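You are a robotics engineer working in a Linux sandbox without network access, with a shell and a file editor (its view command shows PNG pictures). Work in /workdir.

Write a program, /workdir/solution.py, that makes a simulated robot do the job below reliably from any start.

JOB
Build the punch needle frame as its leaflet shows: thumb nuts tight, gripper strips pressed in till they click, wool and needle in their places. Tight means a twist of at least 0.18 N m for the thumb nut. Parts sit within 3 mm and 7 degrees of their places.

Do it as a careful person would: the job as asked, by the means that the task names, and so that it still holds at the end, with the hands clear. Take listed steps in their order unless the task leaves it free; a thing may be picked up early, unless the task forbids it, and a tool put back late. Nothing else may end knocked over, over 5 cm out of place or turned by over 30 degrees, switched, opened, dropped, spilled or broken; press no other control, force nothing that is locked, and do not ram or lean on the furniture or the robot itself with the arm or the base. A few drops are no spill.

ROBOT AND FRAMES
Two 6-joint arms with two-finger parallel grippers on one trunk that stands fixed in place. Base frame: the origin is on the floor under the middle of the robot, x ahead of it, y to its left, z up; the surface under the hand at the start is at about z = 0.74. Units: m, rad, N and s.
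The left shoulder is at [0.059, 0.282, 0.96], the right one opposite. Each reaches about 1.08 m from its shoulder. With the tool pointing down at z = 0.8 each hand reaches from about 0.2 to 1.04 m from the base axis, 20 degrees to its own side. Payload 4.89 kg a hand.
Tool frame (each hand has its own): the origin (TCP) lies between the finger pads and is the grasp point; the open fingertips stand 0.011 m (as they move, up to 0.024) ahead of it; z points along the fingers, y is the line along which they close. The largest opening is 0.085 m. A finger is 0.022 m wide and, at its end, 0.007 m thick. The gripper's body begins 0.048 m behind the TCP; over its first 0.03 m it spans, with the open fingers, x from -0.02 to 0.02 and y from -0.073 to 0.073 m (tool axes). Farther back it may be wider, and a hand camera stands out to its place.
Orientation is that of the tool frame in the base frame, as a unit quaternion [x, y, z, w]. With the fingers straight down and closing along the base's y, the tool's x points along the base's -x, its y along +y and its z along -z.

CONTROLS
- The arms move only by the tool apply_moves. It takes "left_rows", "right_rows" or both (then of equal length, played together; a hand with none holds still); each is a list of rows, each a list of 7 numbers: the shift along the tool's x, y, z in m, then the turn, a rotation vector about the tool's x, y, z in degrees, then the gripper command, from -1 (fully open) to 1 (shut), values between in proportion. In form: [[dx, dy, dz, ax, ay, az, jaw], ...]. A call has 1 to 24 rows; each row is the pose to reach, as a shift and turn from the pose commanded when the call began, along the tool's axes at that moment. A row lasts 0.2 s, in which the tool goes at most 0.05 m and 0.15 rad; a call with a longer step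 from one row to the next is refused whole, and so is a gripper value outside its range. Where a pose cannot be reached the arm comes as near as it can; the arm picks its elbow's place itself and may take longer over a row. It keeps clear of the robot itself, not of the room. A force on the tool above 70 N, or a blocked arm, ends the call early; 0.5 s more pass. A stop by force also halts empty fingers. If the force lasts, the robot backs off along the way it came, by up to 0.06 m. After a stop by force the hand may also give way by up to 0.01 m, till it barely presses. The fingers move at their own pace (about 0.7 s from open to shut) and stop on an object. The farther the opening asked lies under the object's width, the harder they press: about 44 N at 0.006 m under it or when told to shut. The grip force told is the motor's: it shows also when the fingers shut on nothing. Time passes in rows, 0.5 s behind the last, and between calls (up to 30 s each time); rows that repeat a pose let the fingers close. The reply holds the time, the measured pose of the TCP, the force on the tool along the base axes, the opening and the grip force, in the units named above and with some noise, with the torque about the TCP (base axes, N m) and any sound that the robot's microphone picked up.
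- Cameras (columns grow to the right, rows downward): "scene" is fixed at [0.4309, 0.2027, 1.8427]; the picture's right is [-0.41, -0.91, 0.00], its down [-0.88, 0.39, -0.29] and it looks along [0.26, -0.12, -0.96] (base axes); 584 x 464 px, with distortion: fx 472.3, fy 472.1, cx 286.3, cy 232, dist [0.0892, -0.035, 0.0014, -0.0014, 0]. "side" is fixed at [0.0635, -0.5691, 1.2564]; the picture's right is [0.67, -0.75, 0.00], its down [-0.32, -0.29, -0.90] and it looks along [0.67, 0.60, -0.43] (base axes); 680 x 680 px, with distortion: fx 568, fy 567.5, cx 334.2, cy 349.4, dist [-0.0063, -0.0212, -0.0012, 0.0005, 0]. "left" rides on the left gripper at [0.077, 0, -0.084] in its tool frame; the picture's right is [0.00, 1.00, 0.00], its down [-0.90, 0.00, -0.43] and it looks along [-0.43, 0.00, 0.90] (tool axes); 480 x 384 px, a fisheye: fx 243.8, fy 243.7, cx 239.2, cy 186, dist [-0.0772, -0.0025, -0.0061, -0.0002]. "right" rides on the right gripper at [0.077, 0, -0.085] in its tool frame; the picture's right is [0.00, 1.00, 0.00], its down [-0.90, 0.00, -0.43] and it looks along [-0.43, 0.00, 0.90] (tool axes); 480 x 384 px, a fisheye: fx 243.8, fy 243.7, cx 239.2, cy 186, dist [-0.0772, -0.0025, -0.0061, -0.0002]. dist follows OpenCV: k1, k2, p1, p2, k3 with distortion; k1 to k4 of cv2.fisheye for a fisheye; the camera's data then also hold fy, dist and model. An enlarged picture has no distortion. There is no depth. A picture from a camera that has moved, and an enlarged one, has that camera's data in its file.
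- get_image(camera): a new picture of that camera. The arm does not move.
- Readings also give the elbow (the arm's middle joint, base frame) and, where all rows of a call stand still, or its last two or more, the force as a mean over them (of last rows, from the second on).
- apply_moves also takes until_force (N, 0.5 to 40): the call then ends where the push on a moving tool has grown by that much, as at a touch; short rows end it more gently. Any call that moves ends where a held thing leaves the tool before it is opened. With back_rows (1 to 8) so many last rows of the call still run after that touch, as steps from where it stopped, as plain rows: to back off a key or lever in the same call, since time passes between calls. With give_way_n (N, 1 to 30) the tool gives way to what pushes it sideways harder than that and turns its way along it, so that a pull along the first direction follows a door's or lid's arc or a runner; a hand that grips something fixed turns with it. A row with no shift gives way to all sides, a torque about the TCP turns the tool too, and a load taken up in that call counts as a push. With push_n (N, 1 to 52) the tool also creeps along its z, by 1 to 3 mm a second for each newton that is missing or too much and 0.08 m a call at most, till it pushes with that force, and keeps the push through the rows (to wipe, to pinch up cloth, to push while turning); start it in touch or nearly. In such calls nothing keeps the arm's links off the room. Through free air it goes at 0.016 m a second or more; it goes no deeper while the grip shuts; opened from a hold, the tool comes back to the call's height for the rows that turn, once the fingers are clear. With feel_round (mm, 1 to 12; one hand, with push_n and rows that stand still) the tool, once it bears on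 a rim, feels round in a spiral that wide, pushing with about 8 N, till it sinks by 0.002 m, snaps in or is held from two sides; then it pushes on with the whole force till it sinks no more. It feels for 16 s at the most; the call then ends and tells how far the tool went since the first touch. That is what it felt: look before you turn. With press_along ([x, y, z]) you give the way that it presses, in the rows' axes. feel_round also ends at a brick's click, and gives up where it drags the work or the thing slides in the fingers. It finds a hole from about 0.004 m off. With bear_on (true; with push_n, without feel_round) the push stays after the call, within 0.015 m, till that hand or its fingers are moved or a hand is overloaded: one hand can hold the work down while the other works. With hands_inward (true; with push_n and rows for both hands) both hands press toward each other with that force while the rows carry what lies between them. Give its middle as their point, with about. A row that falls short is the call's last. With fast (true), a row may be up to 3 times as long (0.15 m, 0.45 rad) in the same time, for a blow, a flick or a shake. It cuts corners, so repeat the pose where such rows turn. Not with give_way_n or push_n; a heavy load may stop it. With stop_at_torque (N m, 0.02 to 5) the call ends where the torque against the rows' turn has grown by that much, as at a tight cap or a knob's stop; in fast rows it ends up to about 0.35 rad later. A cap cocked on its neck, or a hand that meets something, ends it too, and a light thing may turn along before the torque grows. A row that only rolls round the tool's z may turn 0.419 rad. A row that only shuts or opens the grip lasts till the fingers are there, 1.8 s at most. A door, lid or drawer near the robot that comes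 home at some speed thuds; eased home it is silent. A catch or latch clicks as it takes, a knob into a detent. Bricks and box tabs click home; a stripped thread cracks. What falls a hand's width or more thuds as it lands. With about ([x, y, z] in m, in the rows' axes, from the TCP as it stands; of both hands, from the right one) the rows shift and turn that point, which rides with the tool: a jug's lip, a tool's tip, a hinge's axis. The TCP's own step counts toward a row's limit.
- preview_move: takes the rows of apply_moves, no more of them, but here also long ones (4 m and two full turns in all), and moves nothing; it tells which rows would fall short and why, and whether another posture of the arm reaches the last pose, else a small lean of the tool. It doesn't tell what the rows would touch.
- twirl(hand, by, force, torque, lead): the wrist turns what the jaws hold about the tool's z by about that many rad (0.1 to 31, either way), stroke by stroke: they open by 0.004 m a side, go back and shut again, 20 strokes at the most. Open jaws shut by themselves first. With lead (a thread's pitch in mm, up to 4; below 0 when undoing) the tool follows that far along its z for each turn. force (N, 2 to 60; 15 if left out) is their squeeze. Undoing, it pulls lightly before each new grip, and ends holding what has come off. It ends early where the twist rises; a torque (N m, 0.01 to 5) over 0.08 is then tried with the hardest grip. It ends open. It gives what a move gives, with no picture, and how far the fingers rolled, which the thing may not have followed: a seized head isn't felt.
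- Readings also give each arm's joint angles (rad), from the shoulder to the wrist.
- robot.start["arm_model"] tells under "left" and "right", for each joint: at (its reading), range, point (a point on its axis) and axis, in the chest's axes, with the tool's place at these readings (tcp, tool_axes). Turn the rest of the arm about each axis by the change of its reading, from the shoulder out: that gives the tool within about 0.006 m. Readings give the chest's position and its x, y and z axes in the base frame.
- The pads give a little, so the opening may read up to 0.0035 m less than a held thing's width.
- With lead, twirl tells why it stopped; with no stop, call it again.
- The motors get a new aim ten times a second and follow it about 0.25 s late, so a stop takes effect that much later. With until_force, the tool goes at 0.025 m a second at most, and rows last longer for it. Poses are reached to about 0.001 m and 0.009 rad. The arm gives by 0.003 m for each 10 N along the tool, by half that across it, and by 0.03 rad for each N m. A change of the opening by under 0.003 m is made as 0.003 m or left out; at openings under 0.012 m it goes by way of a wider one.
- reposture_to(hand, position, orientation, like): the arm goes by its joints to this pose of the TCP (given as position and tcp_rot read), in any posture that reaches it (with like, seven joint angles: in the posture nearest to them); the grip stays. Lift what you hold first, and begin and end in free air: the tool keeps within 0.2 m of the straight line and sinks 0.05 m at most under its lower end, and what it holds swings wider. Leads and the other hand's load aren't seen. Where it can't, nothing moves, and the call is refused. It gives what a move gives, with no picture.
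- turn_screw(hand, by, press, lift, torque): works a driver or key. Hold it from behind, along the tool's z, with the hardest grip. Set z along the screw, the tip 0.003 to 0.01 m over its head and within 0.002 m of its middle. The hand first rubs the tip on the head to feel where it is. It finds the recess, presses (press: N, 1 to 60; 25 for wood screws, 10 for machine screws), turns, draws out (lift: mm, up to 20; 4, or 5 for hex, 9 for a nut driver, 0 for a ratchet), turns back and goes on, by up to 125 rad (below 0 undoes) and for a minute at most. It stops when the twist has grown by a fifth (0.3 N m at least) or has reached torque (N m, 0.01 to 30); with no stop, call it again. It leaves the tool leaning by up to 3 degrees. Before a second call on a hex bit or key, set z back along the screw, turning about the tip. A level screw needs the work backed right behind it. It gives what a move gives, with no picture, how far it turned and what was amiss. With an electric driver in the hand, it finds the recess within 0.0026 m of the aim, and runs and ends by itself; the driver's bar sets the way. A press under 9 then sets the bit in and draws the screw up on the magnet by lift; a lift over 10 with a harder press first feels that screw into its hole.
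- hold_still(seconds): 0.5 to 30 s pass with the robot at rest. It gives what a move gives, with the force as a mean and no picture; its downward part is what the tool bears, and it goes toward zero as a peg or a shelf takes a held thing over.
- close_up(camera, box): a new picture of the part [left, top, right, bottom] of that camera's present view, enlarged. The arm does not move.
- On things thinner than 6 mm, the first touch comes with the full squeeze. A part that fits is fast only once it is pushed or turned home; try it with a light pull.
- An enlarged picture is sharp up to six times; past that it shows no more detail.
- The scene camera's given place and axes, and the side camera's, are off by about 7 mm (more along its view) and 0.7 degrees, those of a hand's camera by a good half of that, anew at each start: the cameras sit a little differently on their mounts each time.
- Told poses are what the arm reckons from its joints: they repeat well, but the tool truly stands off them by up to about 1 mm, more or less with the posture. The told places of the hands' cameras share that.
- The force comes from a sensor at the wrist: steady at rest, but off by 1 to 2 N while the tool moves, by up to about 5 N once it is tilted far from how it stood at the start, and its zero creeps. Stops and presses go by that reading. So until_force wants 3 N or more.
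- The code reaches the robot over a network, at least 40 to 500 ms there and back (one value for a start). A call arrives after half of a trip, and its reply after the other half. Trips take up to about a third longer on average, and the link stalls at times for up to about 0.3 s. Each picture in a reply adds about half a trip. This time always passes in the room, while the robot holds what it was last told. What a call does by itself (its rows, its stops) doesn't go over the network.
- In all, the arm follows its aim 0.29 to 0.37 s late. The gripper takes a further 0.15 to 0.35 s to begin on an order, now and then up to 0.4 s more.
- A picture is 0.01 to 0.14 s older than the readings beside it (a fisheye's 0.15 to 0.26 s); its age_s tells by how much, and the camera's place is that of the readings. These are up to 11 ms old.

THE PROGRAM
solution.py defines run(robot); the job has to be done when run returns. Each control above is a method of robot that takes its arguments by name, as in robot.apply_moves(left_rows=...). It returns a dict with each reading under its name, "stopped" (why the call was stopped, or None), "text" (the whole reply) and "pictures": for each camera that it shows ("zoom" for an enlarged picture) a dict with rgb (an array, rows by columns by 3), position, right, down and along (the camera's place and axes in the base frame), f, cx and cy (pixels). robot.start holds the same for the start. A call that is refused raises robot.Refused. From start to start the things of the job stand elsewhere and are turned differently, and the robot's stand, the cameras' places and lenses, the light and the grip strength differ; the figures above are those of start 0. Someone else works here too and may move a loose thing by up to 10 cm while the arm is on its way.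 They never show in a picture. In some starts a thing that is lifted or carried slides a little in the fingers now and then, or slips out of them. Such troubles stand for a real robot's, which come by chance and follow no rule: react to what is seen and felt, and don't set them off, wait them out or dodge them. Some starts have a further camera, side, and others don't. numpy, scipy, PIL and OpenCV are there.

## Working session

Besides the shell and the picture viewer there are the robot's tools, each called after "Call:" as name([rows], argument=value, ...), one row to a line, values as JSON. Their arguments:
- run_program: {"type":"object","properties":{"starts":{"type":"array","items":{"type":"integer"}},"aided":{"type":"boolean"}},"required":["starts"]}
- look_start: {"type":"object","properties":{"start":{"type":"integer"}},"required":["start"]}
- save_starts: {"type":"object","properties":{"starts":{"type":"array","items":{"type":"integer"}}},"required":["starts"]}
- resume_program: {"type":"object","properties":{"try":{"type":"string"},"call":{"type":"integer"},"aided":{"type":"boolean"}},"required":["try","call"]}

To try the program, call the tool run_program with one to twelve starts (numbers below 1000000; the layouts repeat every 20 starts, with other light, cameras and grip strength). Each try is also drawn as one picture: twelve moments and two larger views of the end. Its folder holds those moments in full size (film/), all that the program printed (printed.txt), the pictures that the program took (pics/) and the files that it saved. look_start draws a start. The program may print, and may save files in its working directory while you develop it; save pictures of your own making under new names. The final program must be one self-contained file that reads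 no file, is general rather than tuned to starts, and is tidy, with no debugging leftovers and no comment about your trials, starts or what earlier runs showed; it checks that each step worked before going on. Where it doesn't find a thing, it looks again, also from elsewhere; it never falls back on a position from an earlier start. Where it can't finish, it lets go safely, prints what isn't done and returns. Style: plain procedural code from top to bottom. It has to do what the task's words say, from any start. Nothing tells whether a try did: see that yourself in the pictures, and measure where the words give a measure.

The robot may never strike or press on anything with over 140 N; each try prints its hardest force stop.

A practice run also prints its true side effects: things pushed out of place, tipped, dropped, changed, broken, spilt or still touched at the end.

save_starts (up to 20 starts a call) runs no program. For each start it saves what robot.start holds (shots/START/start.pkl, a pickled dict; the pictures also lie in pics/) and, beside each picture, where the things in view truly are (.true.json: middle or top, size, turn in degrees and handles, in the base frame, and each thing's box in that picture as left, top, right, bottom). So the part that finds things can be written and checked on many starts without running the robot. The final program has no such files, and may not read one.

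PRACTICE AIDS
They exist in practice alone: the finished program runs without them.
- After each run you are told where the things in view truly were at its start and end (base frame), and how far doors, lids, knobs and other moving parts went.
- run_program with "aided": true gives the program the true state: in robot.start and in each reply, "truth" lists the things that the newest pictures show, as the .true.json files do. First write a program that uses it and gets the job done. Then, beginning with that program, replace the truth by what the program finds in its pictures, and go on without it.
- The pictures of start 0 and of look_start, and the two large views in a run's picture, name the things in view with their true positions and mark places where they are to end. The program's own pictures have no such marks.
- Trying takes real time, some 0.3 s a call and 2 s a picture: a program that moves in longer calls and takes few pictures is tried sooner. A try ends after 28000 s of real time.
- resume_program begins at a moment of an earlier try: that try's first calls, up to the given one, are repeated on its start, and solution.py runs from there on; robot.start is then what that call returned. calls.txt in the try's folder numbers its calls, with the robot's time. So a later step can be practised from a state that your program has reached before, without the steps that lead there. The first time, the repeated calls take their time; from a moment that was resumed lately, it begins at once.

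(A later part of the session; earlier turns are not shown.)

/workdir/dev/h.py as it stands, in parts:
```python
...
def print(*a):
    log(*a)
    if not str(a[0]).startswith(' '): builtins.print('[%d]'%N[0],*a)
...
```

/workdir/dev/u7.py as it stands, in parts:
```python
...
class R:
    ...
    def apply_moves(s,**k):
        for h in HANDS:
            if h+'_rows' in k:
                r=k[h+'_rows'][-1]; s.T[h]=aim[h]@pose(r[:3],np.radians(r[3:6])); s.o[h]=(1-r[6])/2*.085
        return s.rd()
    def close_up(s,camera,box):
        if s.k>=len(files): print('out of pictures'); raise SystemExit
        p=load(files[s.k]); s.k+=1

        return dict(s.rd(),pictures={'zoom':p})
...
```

```bash
cd /workdir && cat src/p1_arm.py; cat src/p0_shapes.py | sed -n 1,140p
```

```text
# ---------------------------------------------------------------- the arms

HANDS = {"left": 1, "right": -1}
OTHER = {"left": "right", "right": "left"}
DOWN = pose(turn=(0, np.pi, 0))
COMPASS = np.arange(8) * np.pi / 4
LEANS = [(0, 0, 0)] + [(size * np.cos(a), size * np.sin(a), 0) for size in (0.2, 0.4, 0.6) for a in COMPASS]
WIDEST = 0.085
GIVE = 0.00045  # how far the arm yields to each newton

link, readings = {}, {}  # the robot, its cameras' data and the kept overview; its latest readings
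tool, aim, jaws = {}, {}, {}  # for each hand: the measured pose, the commanded pose and the commanded opening
clicks = []  # where the hands were when a click was heard


def note(reply):
    """Takes in the readings of a reply; held things move with their hands."""
    readings.update(reply)
    for hand in HANDS:
        turn = Rotation.from_quat(readings[hand + "_tcp_rot"]).as_rotvec()
        tool[hand] = pose(readings[hand + "_position"], turn)
        if "snap" in str(reply.get("heard")):
            clicks.append(tool[hand][:3, 3])
    for thing in things:
        if thing["hand"]:
            thing["pose"] = tool[thing["hand"]] @ thing["grip"]
    return reply


def clicked(thing):
    """Whether it is a strip, and a click has been heard while a hand worked there."""
    return "strip" in thing["name"] and any(norm(click - middle_of(thing)) < 0.075 for click in clicks)


def call(control, **arguments):
    """Works one of the robot's controls."""
    try:
        return note(getattr(link["robot"], control)(**arguments))
    except link["robot"].Refused as refusal:
        raise Setback(f"{control} was refused: {refusal}")


def posture(hand, poses):
    """For tool poses: the reach to spare, the last joint's angle, the arm's heading, and points
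    along wrist and forearm. The spare reach is negative where a joint would near its limit."""
    side, z = HANDS[hand], poses[:, :3, 2]
    shoulder = np.array([0.06, 0.42 * side, 0.96])
    wrist = poses[:, :3, 3] - 0.242 * z
    out = wrist - shoulder
    radius = norm(out[:, :2], axis=1)
    heading = np.arctan2(out[:, 1], out[:, 0]) + side * np.arcsin(0.1336 / np.maximum(radius, 0.14))
    across = np.c_[-np.sin(heading), np.cos(heading), 0 * heading]
    ahead = unit(np.cross(z, across))
    knuckle = wrist - 0.0997 * ahead
    forearm = knuckle + 0.1336 * side * across
    stretch = norm(forearm - shoulder, axis=1)
    roll = np.arctan2(-(poses[:, :3, 0] * np.cross(z, ahead)).sum(1), -(poses[:, :3, 0] * ahead).sum(1))
    sound = ((np.abs(roll) < 2.95) & (np.abs((z * across).sum(1)) < 0.93) & (stretch > 0.27)
             & (radius > 0.25) & (np.abs(heading) < 1.7) & (ahead[:, 2] > -0.9))
    joints = np.stack([wrist + 0.08 * z, wrist, knuckle, forearm], 1)
    return np.where(sound, 0.8155 - stretch, -1), roll, heading, joints


def fingertip(opening):
    """How far the fingertips stand ahead of the TCP."""
    return 0.011 + 0.935 * (np.sqrt(0.05715 ** 2 - (opening / 2 - 0.0049) ** 2) - 0.043)


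def gripper(opening):
    """The gripper's blocks in the tool frame: fingertips, fingers, knuckles, then palm, body and camera."""
    gap, tip = opening * 500, fingertip(opening) * 1000
    pairs = [(22, 7, tip - 6, tip, gap + 3.5), (22, 13, tip - 40, tip - 6, gap + 6.5),
             (39, 30, tip - 58, tip - 38, gap + 16), (39, 50, -90, tip - 58, 40 + gap / 5)]
    return np.array([box(*pair[:4], y=side * pair[4]) for pair in pairs for side in (-1, 1)]
                    + [box(40, 50, -70, -48), box(60, 75, -100, -62), rod(80, -170, -100),
                       box(34, 30, -115, -75, 83), box(50, 40, -125, -105, 50), box(24, 40, -120, -75, -48)])


@lru_cache
def balls_at(opening):
    spacings = [0.005] * 2 + [0.008] * 2 + [0.018] * 4 + [0.008] + [0.024] * 5
    radii = [0.0008] * 2 + [0.0025] * 2 + [0.009] * 4 + [0.004] + [0.012] * 5
    shells = map(shell, gripper(opening), spacings, radii)
    return np.vstack([np.c_[points, np.full(len(points), radius)] for points, radius in zip(shells, radii)])


def gripper_balls(opening):
    """The gripper as balls in the tool frame: rows of x, y, z and radius."""
    return balls_at(round(opening * 2000) / 2000)


def clearance(packed, T, balls, enough):
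    """The least gap between balls that ride at pose T and the blocks, up to enough."""
    points, least = put(T, balls[:, :3]), enough
    middle = points.mean(0)
    packed = near(packed, middle, (norm(points - middle, axis=1) + balls[:, 3]).max() + enough)
    if len(packed[0]):
        least = min(least, (distances(packed, points) - balls[:, 3]).min())
    return least


def arm_clearance(packed, joints):
    """For each posture: the gap between the arm and the blocks."""
    return distances(packed, joints.reshape(-1, 3)).min(0).reshape(len(joints), -1).min(1) - 0.06


def hand_balls(hand):
    """The hand as it is now, with what it holds."""
    balls, load = gripper_balls(readings[hand + "_opening"]), held_by(hand)
    if load:
        points = put(load["grip"], load["kind"]["hull"])
        balls = np.vstack([balls, np.c_[points, np.full(len(points), 0.002)]])
    return balls


def slide(start, end, step):
    """Poses along a straight line and the shortest turn."""
    turn, shift = turn_of(end @ inv(start)), end[:3, 3] - start[:3, 3]
    count = int(max(norm(shift) / step, norm(turn) / 0.1)) + 1
    return [shifted(turned(start, turn * k / count, start[:3, 3]), shift * k / count) for k in range(1, count + 1)]


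def glide(hand, start, end, step):
    """Poses along a straight line, turning the way round that keeps the wrist within its range."""
    _, roll, heading, _ = posture(hand, np.array([start, end]))
    ends = []
    for T in (start, end):
        lean = unit(np.cross(-UP, T[:3, 2])) * np.arccos(np.clip(-T[2, 2], -1, 1))
        level = pose(turn=-lean) @ T @ DOWN
        ends.append(np.r_[T[:3, 3], lean, np.arctan2(level[1, 0], level[0, 0])])
    change = ends[1] - ends[0]
    change[6] += 2 * np.pi * round((np.diff(heading - roll)[0] - change[6]) / (2 * np.pi))
    count = int(max(norm(change[:3]) / step, (norm(change[3:6]) + abs(change[6])) / 0.135)) + 1
    steps = [ends[0] + change * k / count for k in range(1, count + 1)]
    return [pose(s[:3], s[3:6]) @ flat(0, 0, 0, s[6]) @ DOWN for s in steps]


def rows(hand, poses):
    """The rows of apply_moves that lead through the poses."""
    steps = inv(aim[hand]) @ np.array(poses)
    jaw = np.full(len(steps), np.clip(1 - 2 * jaws[hand] / WIDEST, -1, 1))
    return {hand + "_rows": np.c_[steps[:, :3, 3], np.degrees(turn_of(steps)), jaw].tolist()}


def apart(a, b):
    """The distance and the angle between two poses."""
    return norm(a[:3, 3] - b[:3, 3]), norm(turn_of(a @ inv(b)))


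def holds(hand, thing):
    return readings[hand + "_opening"] > thing["width"] - 0.0055 and readings[hand + "_grip_force"] > 3


def steer(hand, poses, **options):
    """Sends the hand through the poses and checks its load; returns why it was stopped, if it was."""
    stopped, load = call("apply_moves", **rows(hand, poses), **options)["stopped"], held_by(hand)
    if load and not holds(hand, load):
        aim[hand] = tool[hand]
        set_jaws(hand, jaws[hand])  # a stop by force may merely have halted the fingers
    if load and not holds(hand, load):
        lose(load)
        raise Setback(f"the {load['name']} has slipped out")
    return stopped


def follow(hand, poses):
    """Moves through free air and comes to rest."""
    poses = list(poses) + [poses[-1]]
    for first in range(0, len(poses), 22):
        stretch = poses[first:first + 22]
        stopped = steer(hand, stretch)
        aim[hand] = stretch[-1]
        off, askew = apart(aim[hand], tool[hand])
        if stopped or (off > 0.0015 or askew > 0.015) and norm(readings[hand + "_contact_force"]) < 4:
            aim[hand] = tool[hand]
        if stopped or off > 0.015 or askew > 0.1:
            raise Setback(f"the {hand} hand did not get through: {stopped or 'it fell short'}")


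def feel(hand, shift, force=5.0, step=0.005):
    """Moves in a straight line until something is touched; returns the length that was left."""
    start, way = aim[hand], unit(shift)
    poses = slide(start, shifted(start, shift), max(step, norm(shift) / 23))
    if not steer(hand, poses, until_force=force):
        aim[hand] = poses[-1]
        return 0.0
    gone = (tool[hand] - start)[:3, 3] @ way
    aim[hand] = shifted(start, gone * way)
    return max(norm(shift) - gone, 1e-4)


def rise(hand, height):
    """Lifts the hand by feel; False if something holds it down."""
    return feel(hand, height * UP, 8) == 0


def press(hand, force, seconds, shift=(0, 0, 0), **options):
    """Presses straight down with that force, moving by shift meanwhile, then eases off."""
    shares = np.clip(np.linspace(-0.4, 1, round(seconds * 5)), 0, 1)
    poses = [shifted(aim[hand], share * np.array(shift)) for share in shares]
    stopped = steer(hand, poses, push_n=force, press_along=(-aim[hand][2, :3]).tolist(), **options)
    bearing = shifted(aim[hand], (tool[hand] - aim[hand])[:3, 3])
    aim[hand] = bearing
    if not stopped:
        aim[hand] = shifted(bearing, -GIVE * readings[hand + "_contact_force"][2] * UP)
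        follow(hand, [bearing])


def set_jaws(hand, opening):
    """Opens or shuts the fingers; returns the opening that they reach."""
    jaws[hand] = opening
    if call("apply_moves", **rows(hand, [aim[hand]] * 2))["stopped"]:
        aim[hand] = tool[hand]
    return readings[hand + "_opening"]


def climbs(hand, T, height, step):
    """Ways from a pose up to that height: straight, drawing in toward the shoulder as a stretched arm must,
    or stepping out from under something first."""
    rise, inward = max(height - T[2, 3], 0), unit(([0.06, 0.42 * HANDS[hand], 0] - T[:3, 3]) * [1, 1, 0])
    bends = [(min(straight, rise) * UP, min(back, rise) * inward)
             for straight, back in ((0, 0), (0, 0.03), (0, 0.08), (0.03, 0.04), (0.07, 0.04), (0.03, 0.1), (0.07, 0.1))]
    bends += [(size * np.array([np.cos(a), np.sin(a), 0]),) * 2 for size in (0.04, 0.09) for a in COMPASS]
    for to_knee, aside in bends:
        knee, top = shifted(T, to_knee), shifted(T, rise * UP + aside)
        yield [T, *slide(T, knee, 0.75 * step), *slide(knee, top, 0.75 * step)]


def hand_bodies(hand):
    """The hand and what it holds, as blocks with their poses."""
    loads = [(t["kind"]["solids"], t["pose"]) for t in things if t["hand"] == hand]
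    return [(gripper(readings[hand + "_opening"]), tool[hand])] + loads


def travel(hand, goal, alone=True):
    """Takes the hand, with its load, to the goal by the lowest way that is clear and within reach:
    it rises, crosses and sinks again."""
    if alone:
        park(OTHER[hand])
    start, step = aim[hand], 0.022 if held_by(hand) else 0.04
    packed, balls = obstacles(more=hand_bodies(OTHER[hand])), hand_balls(hand)
    ends = [(T, clearance(packed, T, balls, 0.012)) for T in (start, goal)]
    least_spare = min(posture(hand, start[None])[0][0], 0)

    def is_free(way, needed):
        spare, roll, _, joints = posture(hand, np.array(way))
        return (spare.min() >= least_spare and np.abs(np.diff(roll)).max() < 1
                and arm_clearance(packed, joints).min() >= 0
                and all(clearance(packed, T, balls, needed) >= needed
                        for a, b in zip(way, way[1:]) for T in slide(a, b, 0.014)))

    for margin, height in itertools.product((0.012, 0.007), np.arange(min(start[2, 3], goal[2, 3]), 1.25, 0.02)):
        ups, downs = ([*itertools.islice((way for way in climbs(hand, T, height, step)
                                          if is_free(way, min(gap, margin) - 0.002)), 2)] for T, gap in ends)
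        for up, down in itertools.product(ups, downs):
            across = glide(hand, up[-1], down[-1], step)
            if is_free([up[-1], *across], margin):
                way = [*up, *across, *down[::-1]]
                return follow(hand, [b for a, b in zip(way, way[1:]) if sum(apart(a, b)) > 1e-6] or [goal])
    raise Setback(f"the {hand} hand has no clear way")


def park(hand):
    """Takes a hand out of the way, to its own side."""
    resting = flat(0.38, 0.56 * HANDS[hand], 1.1) @ DOWN
    if apart(aim[hand], resting)[0] > 0.02:
        travel(hand, resting, alone=False)


"""Builds the punch needle frame of the leaflet with two arms, guided by the hand cameras.

Poses are 4 x 4 matrices in the robot's base frame. Every thing is a set of simple blocks, which
serve both to find it in a picture and to keep the hands clear of it.
"""
import itertools
from contextlib import suppress
from functools import lru_cache

import cv2
import numpy as np
from numpy.linalg import inv, norm
from scipy.optimize import least_squares, linprog
from scipy.spatial import KDTree
from scipy.spatial.transform import Rotation


class Setback(Exception):
    """A step did not come out as planned."""


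class NotFound(Setback):
    """A search of the whole table was in vain."""


# ---------------------------------------------------------------- geometry

def pose(place=(0, 0, 0), turn=(0, 0, 0)):
    """A pose from its place and its rotation vector."""
    T = np.eye(4)
    T[:3, :3] = Rotation.from_rotvec(turn).as_matrix()
    T[:3, 3] = place
    return T


def flat(x, y, z, yaw=0.0):
    """An upright pose."""
    return pose((x, y, z), (0, 0, yaw))


def put(T, points):
    """Points of the frame T, in the frame around it."""
    return np.asarray(points, float) @ T[:3, :3].T + T[:3, 3]


def turn_of(T):
    return Rotation.from_matrix(T[..., :3, :3]).as_rotvec()


def shifted(T, shift):
    T = T.copy()
    T[..., :3, 3] += shift
    return T


def turned(T, turn, about):
    """The pose after a turn (base axes) about a point."""
    return pose(about, turn) @ shifted(T, -np.asarray(about))


def unit(v):
    return v / np.maximum(norm(v, axis=-1, keepdims=True), 1e-12)


def grid(*axes):
    """All combinations of the values, one in each row."""
    return np.stack(np.meshgrid(*axes, indexing="ij"), -1).reshape(-1, len(axes))


def box(length, width, bottom, top, x=0, y=0):
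    """A block, from sizes in mm: its middle, its half sizes in m, and 0 for square."""
    return np.array([x, y, (bottom + top) / 2, length / 2, width / 2, (top - bottom) / 2, 0]) / 1000


def rod(across, bottom, top, x=0, y=0, tapering_to=None):
    """An upright round block: as a box, with the lower and upper radius, and 1 for round."""
    return box(across, tapering_to or across, bottom, top, x, y) + [0, 0, 0, 0, 0, 0, 1]


def lathe(*profile):
    """The round blocks of a turned part, from pairs of diameter and height in mm."""
    return [rod(d0, z0, z1, tapering_to=d1) for (d0, z0), (d1, z1) in zip(profile, profile[1:]) if z1 > z0]


def pack(bodies):
    """The blocks of (blocks, pose) pairs as arrays of middles, axes, half sizes and roundness."""
    blocks = np.vstack([b for b, _ in bodies])
    half, is_round = blocks[:, 3:6].copy(), blocks[:, 6] > 0
    half[is_round, :2] = half[is_round, :2].mean(1, keepdims=True)
    return (np.vstack([put(T, b[:, :3]) for b, T in bodies]),
            np.vstack([np.tile(T[:3, :3], (len(b), 1, 1)) for b, T in bodies]), half, is_round)


def largest(triples):
    return np.maximum(np.maximum(triples[..., 0], triples[..., 1]), triples[..., 2])


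def distances(packed, points):
    """How far each point lies outside each block; negative inside."""
    middle, axes, half, is_round = packed
    local = np.abs((points - middle[:, None]) @ axes)
    local[is_round, :, 0] = norm(local[is_round, :, :2], axis=-1)
    local[is_round, :, 1] = 0
    over = local - half[:, None]
    return np.sqrt(np.maximum(over, 0) ** 2 @ np.ones(3)) + np.minimum(largest(over), 0)


def near(packed, point, radius):
    """The blocks within radius of a point."""
    keep = distances(packed, np.reshape(point, (1, 3)))[:, 0] < radius
    return tuple(a[keep] for a in packed)


def hidden(packed, points, eye, skin):
    """Which points the blocks, thinned by skin, hide from the eye."""
    middle, axes, half, is_round = packed
    half = np.maximum(half[:, None] - skin, 1e-5)
    start, ray = (points - middle[:, None]) @ axes, (eye - points) @ axes + 1e-12
    a, b = (-half - start) / ray, (half - start) / ray
    enter, leave = np.minimum(a, b), np.maximum(a, b)
    s, r = start[is_round, :, :2], ray[is_round, :, :2]
    square = (r * r).sum(-1)
    mid = -(s * r).sum(-1) / square
    chord = np.sqrt(np.maximum(mid ** 2 - ((s * s).sum(-1) - half[is_round, :, 0] ** 2) / square, 0))
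    enter[is_round, :, :2], leave[is_round, :, :2] = (mid - chord)[..., None], (mid + chord)[..., None]
    return (np.minimum(-largest(-leave), 1) > np.maximum(largest(enter), 0)).any(0)


def shell(block, spacing, inset=0.0):
    """Points on the faces of a block, moved inward by inset."""
    half = np.maximum(block[3:6] - inset, 1e-6)
    counts = np.ceil(2 * half / spacing - 0.01).astype(int) + 1
    points = grid(*[np.linspace(-1, 1, n) for n in counts])
    points = points[np.abs(points).max(1) == 1]
    if block[6]:
        rim = np.abs(points[:, :2]).max(1, keepdims=True)
        radius = np.interp(points[:, 2:], [-1, 1], half[:2])
        return block[:3] + np.c_[unit(points[:, :2]) * rim * radius, points[:, 2] * half[2]]
    return block[:3] + points * half
```

```bash
cd /workdir && ls runs | tail -20 && sed -n 728,742p runs/039_start181/calls.txt | cut -c1-260 && echo && sed -n 728,736p runs/039_start180/calls.txt | cut -c1-260; cat build.sh; cat dev/ed.py
```

```text
038_start170
038_start171
038_start172
038_start175
038_start176
038_start179
038_start193
039_start177
039_start180
039_start181
039_start182
039_start183
039_start184
039_start185
039_start186
039_start187
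039_start188
039_start194
039_start199
040_start199
728 1657.1 s apply_moves
729 1657.1 s close_up
730 1664.6 s apply_moves
731 1665.7 s apply_moves
732 1665.8 s close_up
733 1667.2 s apply_moves
734 1668.3 s apply_moves
735 1669.4 s apply_moves
736 1672.1 s apply_moves
737 1673.7 s apply_moves
738 1675.2 s apply_moves
739 1681.2 s apply_moves
740 1684.8 s apply_moves
741 1688.5 s apply_moves
742 1688.5 s close_up

728 1738.5 s close_up
729 1740.0 s apply_moves
730 1741.1 s apply_moves
731 1742.2 s apply_moves
732 1744.9 s apply_moves
733 1747.2 s apply_moves
734 1749.1 s apply_moves
735 1755.0 s apply_moves
736 1757.9 s apply_moves
#!/bin/bash
# ./build.sh [extra dev file ...]
cd /workdir; cat src/p*.py > dev/core.py; cat dev/core.py "$@" > solution.py; python3 -m py_compile solution.py
import glob
def sub(a,b,n=1):
    fs=[f for f in glob.glob('/workdir/src/p*.py') if a in open(f).read()]
    assert len(fs)==1,(a,fs); s=open(fs[0]).read(); assert s.count(a)==n,(a,s.count(a)); open(fs[0],'w').write(s.replace(a,b))
def redef(name,text):
    """replace a top-level function (text may hold several)"""
    import re
    for f in glob.glob('/workdir/src/p*.py'):
        s=open(f).read(); m=re.search(r'^def %s\(.*?(?=^\S|\Z)'%name,s,re.S|re.M) if False else re.search(r'^def %s\(.*?\n(?=\n\n|\Z)'%name,s,re.S|re.M)
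        if m: open(f,'w').write(s[:m.start()]+(text.strip('\n')+'\n' if text else '')+s[m.end()+(0 if text else 2):]); return
    raise KeyError(name)
```

```bash
cd /workdir && sed -n 140,369p src/p0_shapes.py
```

```text
def stroke(a, b, spacing):
    """Points along a straight edge, each with the edge's direction."""
    count = max(2, round(norm(b - a) / spacing))
    along = (np.arange(count)[:, None] + 0.5) / count
    return np.c_[a + along * (b - a), np.tile(unit(b - a), (count, 1))]


def block_edges(block, spacing):
    """Points, directions and outward directions along the edges of a block."""
    middle, half, found = block[:3], block[3:6], []
    if block[6]:
        for side, radius in zip((-1, 1), half[:2]):
            angles = np.linspace(0, 2 * np.pi, max(16, int(6.3 * radius / spacing)), endpoint=False)
            out = np.c_[np.cos(angles), np.sin(angles), 0 * angles]
            up = np.array([0, 0, side])
            found.append(np.c_[middle + radius * out + up * half[2], np.cross(up, out), out, 0 * out + up])
        return np.vstack(found)
    for axis, sign_v, sign_w in itertools.product(range(3), (-1, 1), (-1, 1)):
        u, v, w = np.roll(np.eye(3), -axis, 0) * [[1], [sign_v], [sign_w]]
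        line = stroke(middle + (v + w - u) * half, middle + (v + w + u) * half, spacing)
        found.append(np.c_[line, np.tile(np.r_[v, w], (len(line), 1))])
    return np.vstack(found)


def resting(hull, T):
    """The pose T, shifted so that the hull's lowest point is on the floor and its middle over the origin."""
    low, high = put(T, hull).min(0), put(T, hull).max(0)
    return shifted(T, np.r_[-(low + high)[:2] / 2, -low[2]])


WOOD = ((0.03, -0.02, -0.25), (0.1, 0.14, 0.7))


def model(solids, holes=(), tint=WOOD, folds=2, tumbles=(), rims=None):
    """A kind of thing. tint: its log red/green, blue/green and green against the base's wood,
    and their spreads. folds: in how many turns about its z it is the same. tumbles: how it may lie
    when upset. rims: the only edges of a smoothly turned part, as diameters and heights."""
    solids = np.array(solids)
    own = pack([(solids, np.eye(4))])
    hull = np.vstack([shell(b, 0.012) for b in solids])
    size = np.ptp(hull, axis=0).max()
    spacing = np.clip(size / 80, 0.0012, 0.003)
    edges = np.vstack([block_edges(b, spacing) for b in solids])
    for a, b in ((1, -1), (-1, 1)):
        beside = edges[:, :3] + 3e-4 * (a * edges[:, 6:9] + b * edges[:, 9:])
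        edges = edges[distances(own, beside).min(0) > 0]
    if rims:
        edges = np.vstack([np.split(block_edges(rod(across, z, z), spacing), 2)[0] for across, z in rims])
    skin = np.vstack([shell(b, np.clip(size / 30, 0.003, 0.01 if size > 0.28 else 0.005)) for b in solids])
    skin = skin[KDTree(edges[:, :3]).query(skin)[0] > 0.002]
    skin = skin[(distances(own, skin) < 1e-4).sum(0) <= 1]
    for hole in holes:
        rim = block_edges(hole, spacing / 2)
        edges = np.vstack([edges, rim[np.abs(rim[:, 2] - hole[2]) > hole[5] - 1e-6]])
        skin = skin[distances(pack([(hole[None], np.eye(4))]), skin)[0] > 0.001]
    rests = [resting(hull, pose(turn=turn)) for turn in ((0, 0, 0), *tumbles)]
    return dict(solids=solids, own=own, hull=hull, balls=np.c_[hull, 0 * hull[:, 0]], size=size, spacing=spacing,
                edges=edges[:, :6], skin=skin, core=np.vstack([shell(b, size / 12, 0.0015) for b in solids]),
                tint=np.array(tint), folds=folds, rests=rests, middle=(hull.min(0) + hull.max(0)) / 2)


def tray(length, width, height):
    walls = [box(5, width, 0, height, x=s * (length - 5) / 2) for s in (-1, 1)]
    walls += [box(length - 10, 5, 0, height, y=s * (width - 5) / 2) for s in (-1, 1)]
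    return model([box(length - 10, width - 10, 0, 6), *walls])


# ---------------------------------------------------------------- the kit

TABLE = 0.74
UP = np.array([0, 0, 1.0])
TOPPLED = ((0, np.pi / 2, 0),)
ROLLED = ((np.pi / 2, 0, 0), (np.pi, 0, 0))
CORNERS = [(x, y) for y in (85, -85) for x in (-147, 83)]
SPINDLE_HOLE, NEEDLE_HOLDER = (135, 60), (135, -60)
SOCKETS = [("leg", flat(x, -0.085, 0.01)) for x in (-0.108, -0.036, 0.036, 0.108)]
SOCKETS += [("spindle", flat(0.1, 0.015, 0.009)), ("needle", flat(0.1, -0.03, 0.01))]
LOOSE_PARTS = {"wool": 1, "nut": 4, "long strip": 2, "short strip": 2, "long rail": 2, "short rail": 2}
FIXTURES = ("base", "wide tray", "narrow tray")
TEAL = ((-0.6, 0.3, -0.5), (0.2, 0.14, 0.7))
KINDS = {
    "base": model([box(340, 220, -24, 0), rod(28, 0, 22, *NEEDLE_HOLDER)],
                  [box(20.7, 20.7, -18, 0, x, y) for x, y in CORNERS]
                  + [rod(10.5, -19, 0, *SPINDLE_HOLE), rod(10.5, 0, 22, *NEEDLE_HOLDER)],
                  tint=((0, 0, -0.1), (0.22, 0.25, 0.9)), folds=1),
    "wide tray": tray(310, 250, 15.5),
    "narrow tray": tray(342, 80.5, 14),
    "rack": model([box(260, 36, 6, 28, 0, -85), box(28, 28, 6, 28, 100, 15), box(28, 28, 6, 46, 100, -30)]),
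    "leg": model([box(20, 20, 0, 18), box(26, 26, 18, 92), rod(6, 92, 126)],
                 tint=((0.12, -0.11, -0.3), (0.09, 0.13, 0.6)), folds=4, tumbles=TOPPLED),
    "spindle": model([rod(10, 0, 85)], tint=((0.03, 0.14, -0.95), (0.13, 0.22, 0.55)), folds=12, tumbles=TOPPLED),
    "long rail": model([box(260, 30, 0, 10), box(200, 30, 10, 20)],
                       [box(157, 13, 14, 20), rod(7.5, 0, 10, -115), rod(7.5, 0, 10, 115)],
                       tint=((0.13, -0.1, -0.42), (0.09, 0.12, 0.6)), tumbles=ROLLED),
    "short rail": model([box(140, 30, 0, 10), box(200, 30, 10, 20)],
                        [box(96, 13, 14, 20), rod(7.5, 10, 20, -85), rod(7.5, 10, 20, 85)],
                        tint=((0.31, -0.22, -0.75), (0.11, 0.22, 0.6)), tumbles=ROLLED),
    "nut": model([rod(18, 0, 4), rod(27.6, 4, 16)], [rod(6.5, 0, 16)],
                 tint=((-0.12, 0.28, -1.15), (0.14, 0.2, 0.6)), folds=12, tumbles=ROLLED),
    "stud": model(lathe((6, 112.5), (6, 125), (4, 126)), tint=((0, 0, 0), (9, 9, 9)), rims=((6, 125), (4, 126))),
    "long strip": model([box(155, 12, 0, 14)], tint=TEAL, tumbles=ROLLED[:1]),
    "short strip": model([box(95, 12, 0, 14)], tint=TEAL, tumbles=ROLLED[:1]),
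    "wool": model(lathe((46, 0), (54, 4), (54, 37), (44, 42)), [rod(13.7, 0, 42)],
                  tint=((0.57, -0.28, -0.65), (0.18, 0.28, 0.6)), folds=12, tumbles=TOPPLED),
    "needle": model(lathe((1.5, 0), (3.3, 6), (3.3, 22), (5, 22), (9.3, 26), (9.3, 35.5), (13.7, 35.5), (20.2, 41),
                          (18.7, 53), (21, 75), (17.9, 102), (20.3, 112.5), (13.6, 118.7)),
                    tint=((0.03, -0.9, -0.05), (0.13, 0.42, 0.6)), folds=12, tumbles=TOPPLED, rims=[(13.6, 118.7)]),
}

# ---------------------------------------------------------------- what is known of the room

things, lost = [], []  # the things whose poses are known; parts that have gone astray
furniture = {"table": (box(4000, 4000, -100, 0)[None], flat(0, 0, TABLE))}  # and the leaflet, once it is found


def add(name, T):
    """A new thing. hand and grip tell who holds it and how, origin where it was taken from; seat is
    its pose on the base once it is mounted, ideal the pose that it is meant to have there.
    A stray is an unclear find of a search, and may be a mistake as long as it has not been held."""
    things.append(dict(name=name, kind=KINDS[name], pose=T, hand=None, grip=None, seat=None, ideal=None,
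                       origin=T, trouble=0, stray=False))
    return things[-1]


def forget(thing):
    things[:] = [t for t in things if t is not thing]


def lose(thing):
    """Notes that a part is no longer where it was thought to be."""
    forget(thing)
    lost.append(thing)


def named(*names):
    return [t for t in things if t["name"] in names]


def riders(thing):
    """What is mounted on a thing."""
    return [t for t in things if t["seat"] is not None] if thing["name"] == "base" else []


def move(thing, T):
    """Gives a thing a new pose, with what is mounted on it."""
    thing["pose"] = T
    for rider in riders(thing):
        rider["pose"] = T @ rider["seat"]


def held_by(hand):
    return next((t for t in things if t["hand"] == hand), None)


def middle_of(thing):
    return put(thing["pose"], thing["kind"]["middle"])


def length_of(thing):
    """The level direction in which a thing lies; for one that stands, straight ahead."""
    length = thing["pose"][:3, 2 if thing["kind"]["folds"] > 2 else 0]
    return unit(length * [1, 1, 0] * np.copysign(1, length[0])) if abs(length[2]) < 0.7 else np.array([1.0, 0, 0])


def at_rest(left_out=None):
    """The things that are not held, as blocks with their poses."""
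    return [(t["kind"]["solids"], t["pose"]) for t in things if not t["hand"] and t is not left_out]


def obstacles(left_out=None, more=()):
    return pack([*furniture.values(), *at_rest(left_out), *more])


def is_over(fixture, points):
    """Which points lie over the floor of a tray, or over the base."""
    slab = fixture["kind"]["solids"][0]
    return (np.abs(put(inv(fixture["pose"]), points)[..., :2]) < slab[3:5]).all(-1)


def floor_at(points):
    """The height of the table, tray floor or base under each point."""
    heights = np.full(len(points), TABLE)
    for fixture in named(*FIXTURES):
        heights[is_over(fixture, np.c_[points[:, :2], heights])] = TABLE + 2 * fixture["kind"]["solids"][0, 5]
    return heights


def top_at(points, reach):
    """The height of the highest thing within reach of each point, studs and other thin parts aside."""
    middle, axes, half, is_round = pack(at_rest())
    tops = (middle[:, 2] + (np.abs(axes[:, 2]) * half).sum(1)) * (half[:, 0] > 0.006)
    from_above = middle * [1, 1, 0], axes, half, is_round
    return np.concatenate([(tops[:, None] * (distances(from_above, some) < reach)).max(0)
                           for some in np.array_split(points * [1, 1, 0], len(points) // 1000 + 1)])


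def come_to_rest(kind, T):
    """The pose of a thing that is laid, as at T, on whatever there is at about that height or below."""
    points, middle = put(T, np.vstack([kind["hull"], kind["edges"][::2, :3]])), put(T, kind["middle"])
    packed, ground = near(pack(at_rest()), middle, kind["size"]), floor_at(points)
    for height in np.arange(TABLE + 0.007, points[:, 2].min() + 0.045, 0.002) if len(packed[0]) else ():
        ground[distances(packed, np.c_[points[:, :2], 0 * ground + height]).min(0) < 0] = height + 0.001
    arms = np.c_[0 * ground + 1, (points - middle)[:, :2]]
    lift, dx, dy = linprog([1, 0, 0], -arms, points[:, 2] - ground, bounds=[(-1, 1), (-0.5, 0.5), (-0.5, 0.5)]).x
    return shifted(turned(T, (dy, -dx, 0), middle), lift * UP)


def sunk_in(thing, other):
    """How much of a thing would lie inside another."""
    points = put(inv(other["pose"]) @ thing["pose"], thing["kind"]["core"])
    return (distances(other["kind"]["own"], points).min(0) < 0).mean()


def may_be_pushed_aside(other, name):
    """Whether a known thing is a loose part that cannot be mistaken for one of that name, by its colour."""
    unlike = norm((other["kind"]["tint"] - KINDS[name]["tint"])[0, :2]) > 0.4
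    return unlike and other["name"] in LOOSE_PARTS and other["seat"] is None


def has_room(thing):
    """Whether a thing can be where it seems to be, beside the things that are known."""
    in_socket = thing["pose"][2, 2] > 0.9 and thing["name"] in dict(SOCKETS)
    others = [t for t in things if t is not thing and not (in_socket and t["name"] == "rack")]
    return (distances(pack(furniture.values()), middle_of(thing)[None]).min() > -0.003
            and all(max(sunk_in(thing, t), sunk_in(t, thing)) < 0.2 for t in others
                    if not may_be_pushed_aside(t, thing["name"])))
```

```bash
cd /workdir && cat > solution.py <<'EOF'
import numpy as np
def run(robot):
    s = robot.start
    hand = "left" if s["left_position"][2] < s["right_position"][2] else "right"
    def show(tag, r):
        print(tag, hand, np.round(r[hand+"_position"],4), np.round(r[hand+"_tcp_rot"],3), r[hand+"_opening"], r[hand+"_grip_force"], r[hand+"_contact_force"], r.get("heard"), r.get("stopped"))
    show("start", s)
    robot.close_up(camera=hand, box=[160, 190, 320, 318])
    r = robot.apply_moves(**{hand+"_rows": [[0,0,0,0,0,0,1-2*0.005/0.085]]*2})
    show("closed", r)
    print(r["text"])
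    robot.close_up(camera=hand, box=[160, 190, 320, 318])
    robot.get_image(camera=hand)
EOF
```

```text
(no output)
```

Call:
resume_program(try="039_start181", call=736)

```text
start 181: the program ran to its end; ended at 1674 s after 4 calls; force stops 0; side effects: none; picture: runs/041_start181/film.png
truly, at the start (base frame, m): frame base middle [0.757, 0.162, 0.763], turned -91.0 degrees; frame leg middle [0.595, -0.271, 0.813], turned -83.0 degrees; frame leg middle [0.667, -0.262, 0.813], turned -83.0 degrees; frame leg middle [0.738, -0.253, 0.813], turned -83.0 degrees; frame leg middle [0.81, -0.245, 0.813], turned -83.0 degrees; long rail middle [0.721, 0.601, 0.756], turned -10.0 degrees; long rail middle [0.711, 0.544, 0.756], turned -10.0 degrees; short rail middle [0.701, 0.487, 0.756], turned -10.0 degrees; short rail middle [0.691, 0.43, 0.756], turned -10.0 degrees; wool spindle middle [0.79, -0.146, 0.791], turned -83.0 degrees; rug wool cake middle [0.543, 0.056, 0.767], turned -98.0 degrees; rug needle middle [0.795, -0.191, 0.809], turned -83.0 degrees; thumb nut middle [0.565, 0.325, 0.754], turned 10.0 degrees; thumb nut middle [0.564, 0.262, 0.754], turned -10.0 degrees; thumb nut middle [0.587, 0.21, 0.754], turned 118.0 degrees; thumb nut middle [0.555, 0.136, 0.754], turned -98.0 degrees
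truly, at the end (base frame, m): frame base middle [0.757, 0.162, 0.763], turned -91.0 degrees; frame leg middle [0.671, 0.08, 0.809], turned -93.0 degrees; frame leg middle [0.674, 0.309, 0.809], turned -2.0 degrees; frame leg middle [0.841, 0.078, 0.809], turned -93.0 degrees; frame leg middle [0.843, 0.308, 0.809], turned -3.0 degrees; long rail middle [0.672, 0.195, 0.849], turned -90.0 degrees; long rail middle [0.843, 0.193, 0.849], turned -91.0 degrees; short rail middle [0.759, 0.309, 0.849], turned -1.0 degrees; short rail middle [0.756, 0.078, 0.849], turned -1.0 degrees; wool spindle middle [0.815, 0.026, 0.787], turned -121.0 degrees; rug wool cake middle [0.543, 0.055, 0.767], turned -98.0 degrees; rug needle middle [0.795, -0.191, 0.809], turned -83.0 degrees; thumb nut middle [0.674, 0.309, 0.867], turned -6.0 degrees; thumb nut middle [0.671, 0.08, 0.867], turned -59.0 degrees; thumb nut middle [0.843, 0.308, 0.867], turned 99.0 degrees; thumb nut middle [0.841, 0.078, 0.867], turned -87.0 degrees
start right [ 0.6658 -0.204   0.7794] [-0.06   0.998  0.     0.001] 0.024 0.0 [-0.9, 0.3, -1.4] None None
closed right [ 0.6658 -0.2042  0.7791] [-0.06   0.998 -0.001 -0.003] 0.006 0.1 [-0.7, 0.4, -0.7] None None
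clock: 1673.8
left_position: [0.3801, 0.5562, 1.1035]
left_tcp_rot: [-0.005, 1.0, 0.002, -0.005]
left_contact_force: [0.0, 0.1, -1.7]
left_mean force: [-0.04, 0.23, -1.62]
left_wrist_torque: [-0.01, -0.01, 0.02]
left_opening: 0.024
left_grip_force: 0.0
left_joint angles: [-0.791, -0.408, 0.0, 1.99, 1.576, 1.58, -0.78]
left_elbow: [-0.0539, 0.2951, 1.3499]
right_position: [0.6658, -0.2042, 0.7791]
right_tcp_rot: [-0.06, 0.998, -0.001, -0.003]
right_contact_force: [-0.7, 0.4, -0.7]
right_mean force: [-0.96, 0.37, -0.92]
right_wrist_torque: [-0.07, -0.09, 0.05]
right_opening: 0.006
right_grip_force: 0.1
right_joint angles: [0.133, 0.642, 0.0, 1.719, 2.354, 1.573, 0.012]
right_elbow: [0.312, -0.3788, 1.3]
right joints allow a turn about the tool's z of: [2.967, -2.967]
chest position: [0.0001, 0.0, 0.96]
chest axes: [[1.0, 0.0, 0.0], [0.0, 1.0, 0.0], [0.0, 0.0, 1.0]]
```

```bash
cd /workdir && ls runs/041_start181/pics | tail; python3 - <<'EOF'
from PIL import Image
import glob
fs=sorted(glob.glob('runs/041_start181/pics/*.png'))[-3:]
ims=[Image.open(f).convert('RGB') for f in fs]
ims=[i.resize((600,int(600*i.height/i.width))) for i in ims]
W=Image.new('RGB',(1800,max(i.height for i in ims)))
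for k,i in enumerate(ims): W.paste(i,(600*k,0))
W.save('/tmp/s.png'); print(fs)
EOF
```

```text
797_zoom.json
797_zoom.png
799_zoom.json
799_zoom.png
800_right.json
800_right.png
['runs/041_start181/pics/797_zoom.png', 'runs/041_start181/pics/799_zoom.png', 'runs/041_start181/pics/800_right.png']
```

View /tmp/s.png

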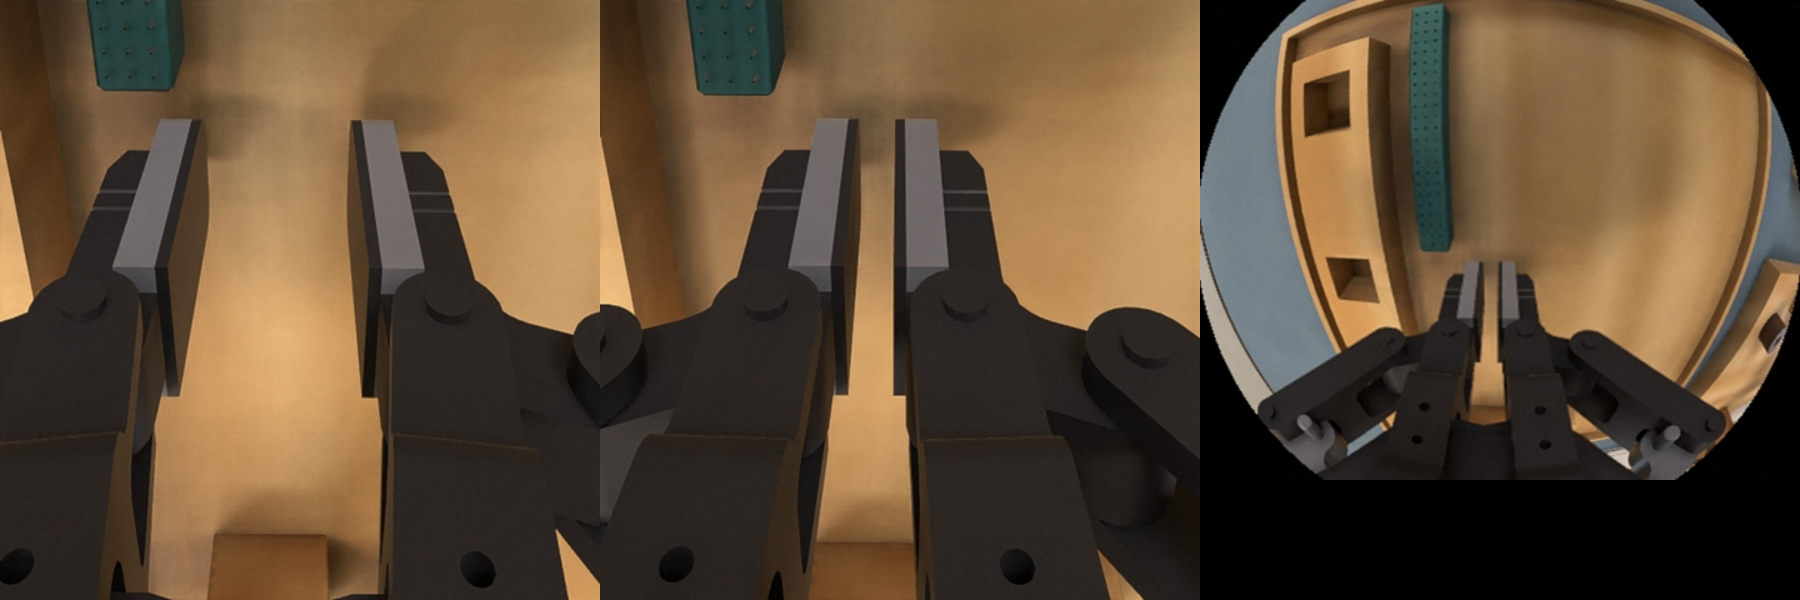

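Call:
resume_program(try="039_start180", call=732)

```text
start 180: the program ran to its end; ended at 1748 s after 4 calls; force stops 0; side effects: frame strip2 is still touched; picture: runs/042_start180/film.png
truly, at the start (base frame, m): frame base middle [0.799, 0.06, 0.763], turned -88.0 degrees; frame leg middle [0.61, -0.349, 0.813], turned -90.0 degrees; frame leg middle [0.682, -0.349, 0.813], turned -90.0 degrees; frame leg middle [0.754, -0.348, 0.813], turned -90.0 degrees; frame leg middle [0.826, -0.348, 0.813], turned -90.0 degrees; long rail middle [0.754, 0.491, 0.756], turned -11.0 degrees; long rail middle [0.743, 0.434, 0.756], turned -11.0 degrees; short rail middle [0.721, 0.389, 0.756], turned 166.0 degrees; short rail middle [0.721, 0.321, 0.756], turned -11.0 degrees; wool spindle middle [0.818, -0.248, 0.791], turned -90.0 degrees; rug wool cake middle [0.609, -0.042, 0.767], turned -59.0 degrees; rug needle middle [0.818, -0.293, 0.809], turned -90.0 degrees; thumb nut middle [0.623, 0.197, 0.754], turned -94.0 degrees; thumb nut middle [0.561, 0.1, 0.748], turned 41.0 degrees; thumb nut middle [0.638, 0.106, 0.754], turned 159.0 degrees; thumb nut middle [0.612, 0.024, 0.754], turned -94.0 degrees
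truly, at the end (base frame, m): frame base middle [0.799, 0.061, 0.763], turned -88.0 degrees; frame leg middle [0.718, -0.026, 0.81], turned -90.0 degrees; frame leg middle [0.708, 0.204, 0.81], turned -90.0 degrees; frame leg middle [0.888, -0.019, 0.809], turned -89.0 degrees; frame leg middle [0.878, 0.211, 0.809], turned 1.0 degrees; long rail middle [0.713, 0.089, 0.85], turned -87.0 degrees; long rail middle [0.883, 0.096, 0.849], turned -88.0 degrees; short rail middle [0.793, 0.208, 0.849], turned -178.0 degrees; short rail middle [0.803, -0.023, 0.849], turned 2.0 degrees; wool spindle middle [0.864, -0.072, 0.787], turned -147.0 degrees; rug wool cake middle [0.609, -0.042, 0.767], turned -59.0 degrees; rug needle middle [0.818, -0.293, 0.809], turned -90.0 degrees; thumb nut middle [0.878, 0.211, 0.867], turned -110.0 degrees; thumb nut middle [0.718, -0.026, 0.868], turned -2.0 degrees; thumb nut middle [0.708, 0.204, 0.868], turned 149.0 degrees; thumb nut middle [0.888, -0.019, 0.867], turned -110.0 degrees
start left [ 0.6703 -0.2504  0.7825] [ 0.     1.    -0.002 -0.001] 0.0241 0.1 [-1.0, -1.5, 0.7] None None
closed left [ 0.671  -0.2508  0.7846] [ 0.     1.     0.    -0.003] 0.0061 0.1 [-1.0, -2.1, 5.4] None None
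clock: 1747.3
left_position: [0.671, -0.2508, 0.7846]
left_tcp_rot: [0.0, 1.0, 0.0, -0.003]
left_contact_force: [-1.0, -2.1, 5.4]
left_mean force: [-1.05, -1.54, 4.23]
left_wrist_torque: [0.3, -0.11, -0.03]
left_opening: 0.0061
left_grip_force: 0.1
left_joint angles: [0.682, 1.299, 0.0, 0.394, 1.688, 1.567, 0.682]
left_elbow: [0.373, 0.1561, 1.0751]
right_position: [0.3811, -0.56, 1.1007]
right_tcp_rot: [-0.002, 1.0, 0.001, -0.001]
right_contact_force: [0.4, 1.0, 0.8]
right_mean force: [0.61, 0.93, 0.28]
right_wrist_torque: [-0.13, 0.04, 0.04]
right_opening: 0.0241
right_grip_force: 0.1
right_joint angles: [-0.803, -0.405, 0.0, 1.997, 1.588, 1.571, -0.808]
right_elbow: [-0.051, -0.2951, 1.351]
left joints allow a turn about the tool's z of: [3.665, -2.269]
chest position: [-0.0002, 0.0001, 0.96]
chest axes: [[1.0, 0.0, 0.0001], [0.0, 1.0, 0.0], [-0.0001, 0.0, 1.0]]
```

```bash
cd /workdir; python3 - <<'EOF'
from PIL import Image
import glob
fs=sorted(glob.glob('runs/042_start180/pics/*.png'))[-3:]
ims=[Image.open(f).convert('RGB') for f in fs]
ims=[i.resize((600,int(600*i.height/i.width))) for i in ims]
W=Image.new('RGB',(1800,max(i.height for i in ims)))
for k,i in enumerate(ims): W.paste(i,(600*k,0))
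W.save('/tmp/s.png'); print(fs)
EOF
cat runs/039_start180/printed.txt; ls runs/039_start180; ls runs/039_start180/pics | tail -5
```

```text
['runs/042_start180/pics/794_zoom.png', 'runs/042_start180/pics/796_zoom.png', 'runs/042_start180/pics/797_left.png']
Setback: the long rail has slipped out.
Setback: the fingers missed the short strip.
Setback: the fingers missed the short strip.
The frame is built.
calls.txt
film
film.png
pics
printed.txt
solution.py
965_zoom.png
967_zoom.json
967_zoom.png
969_zoom.json
969_zoom.png
```

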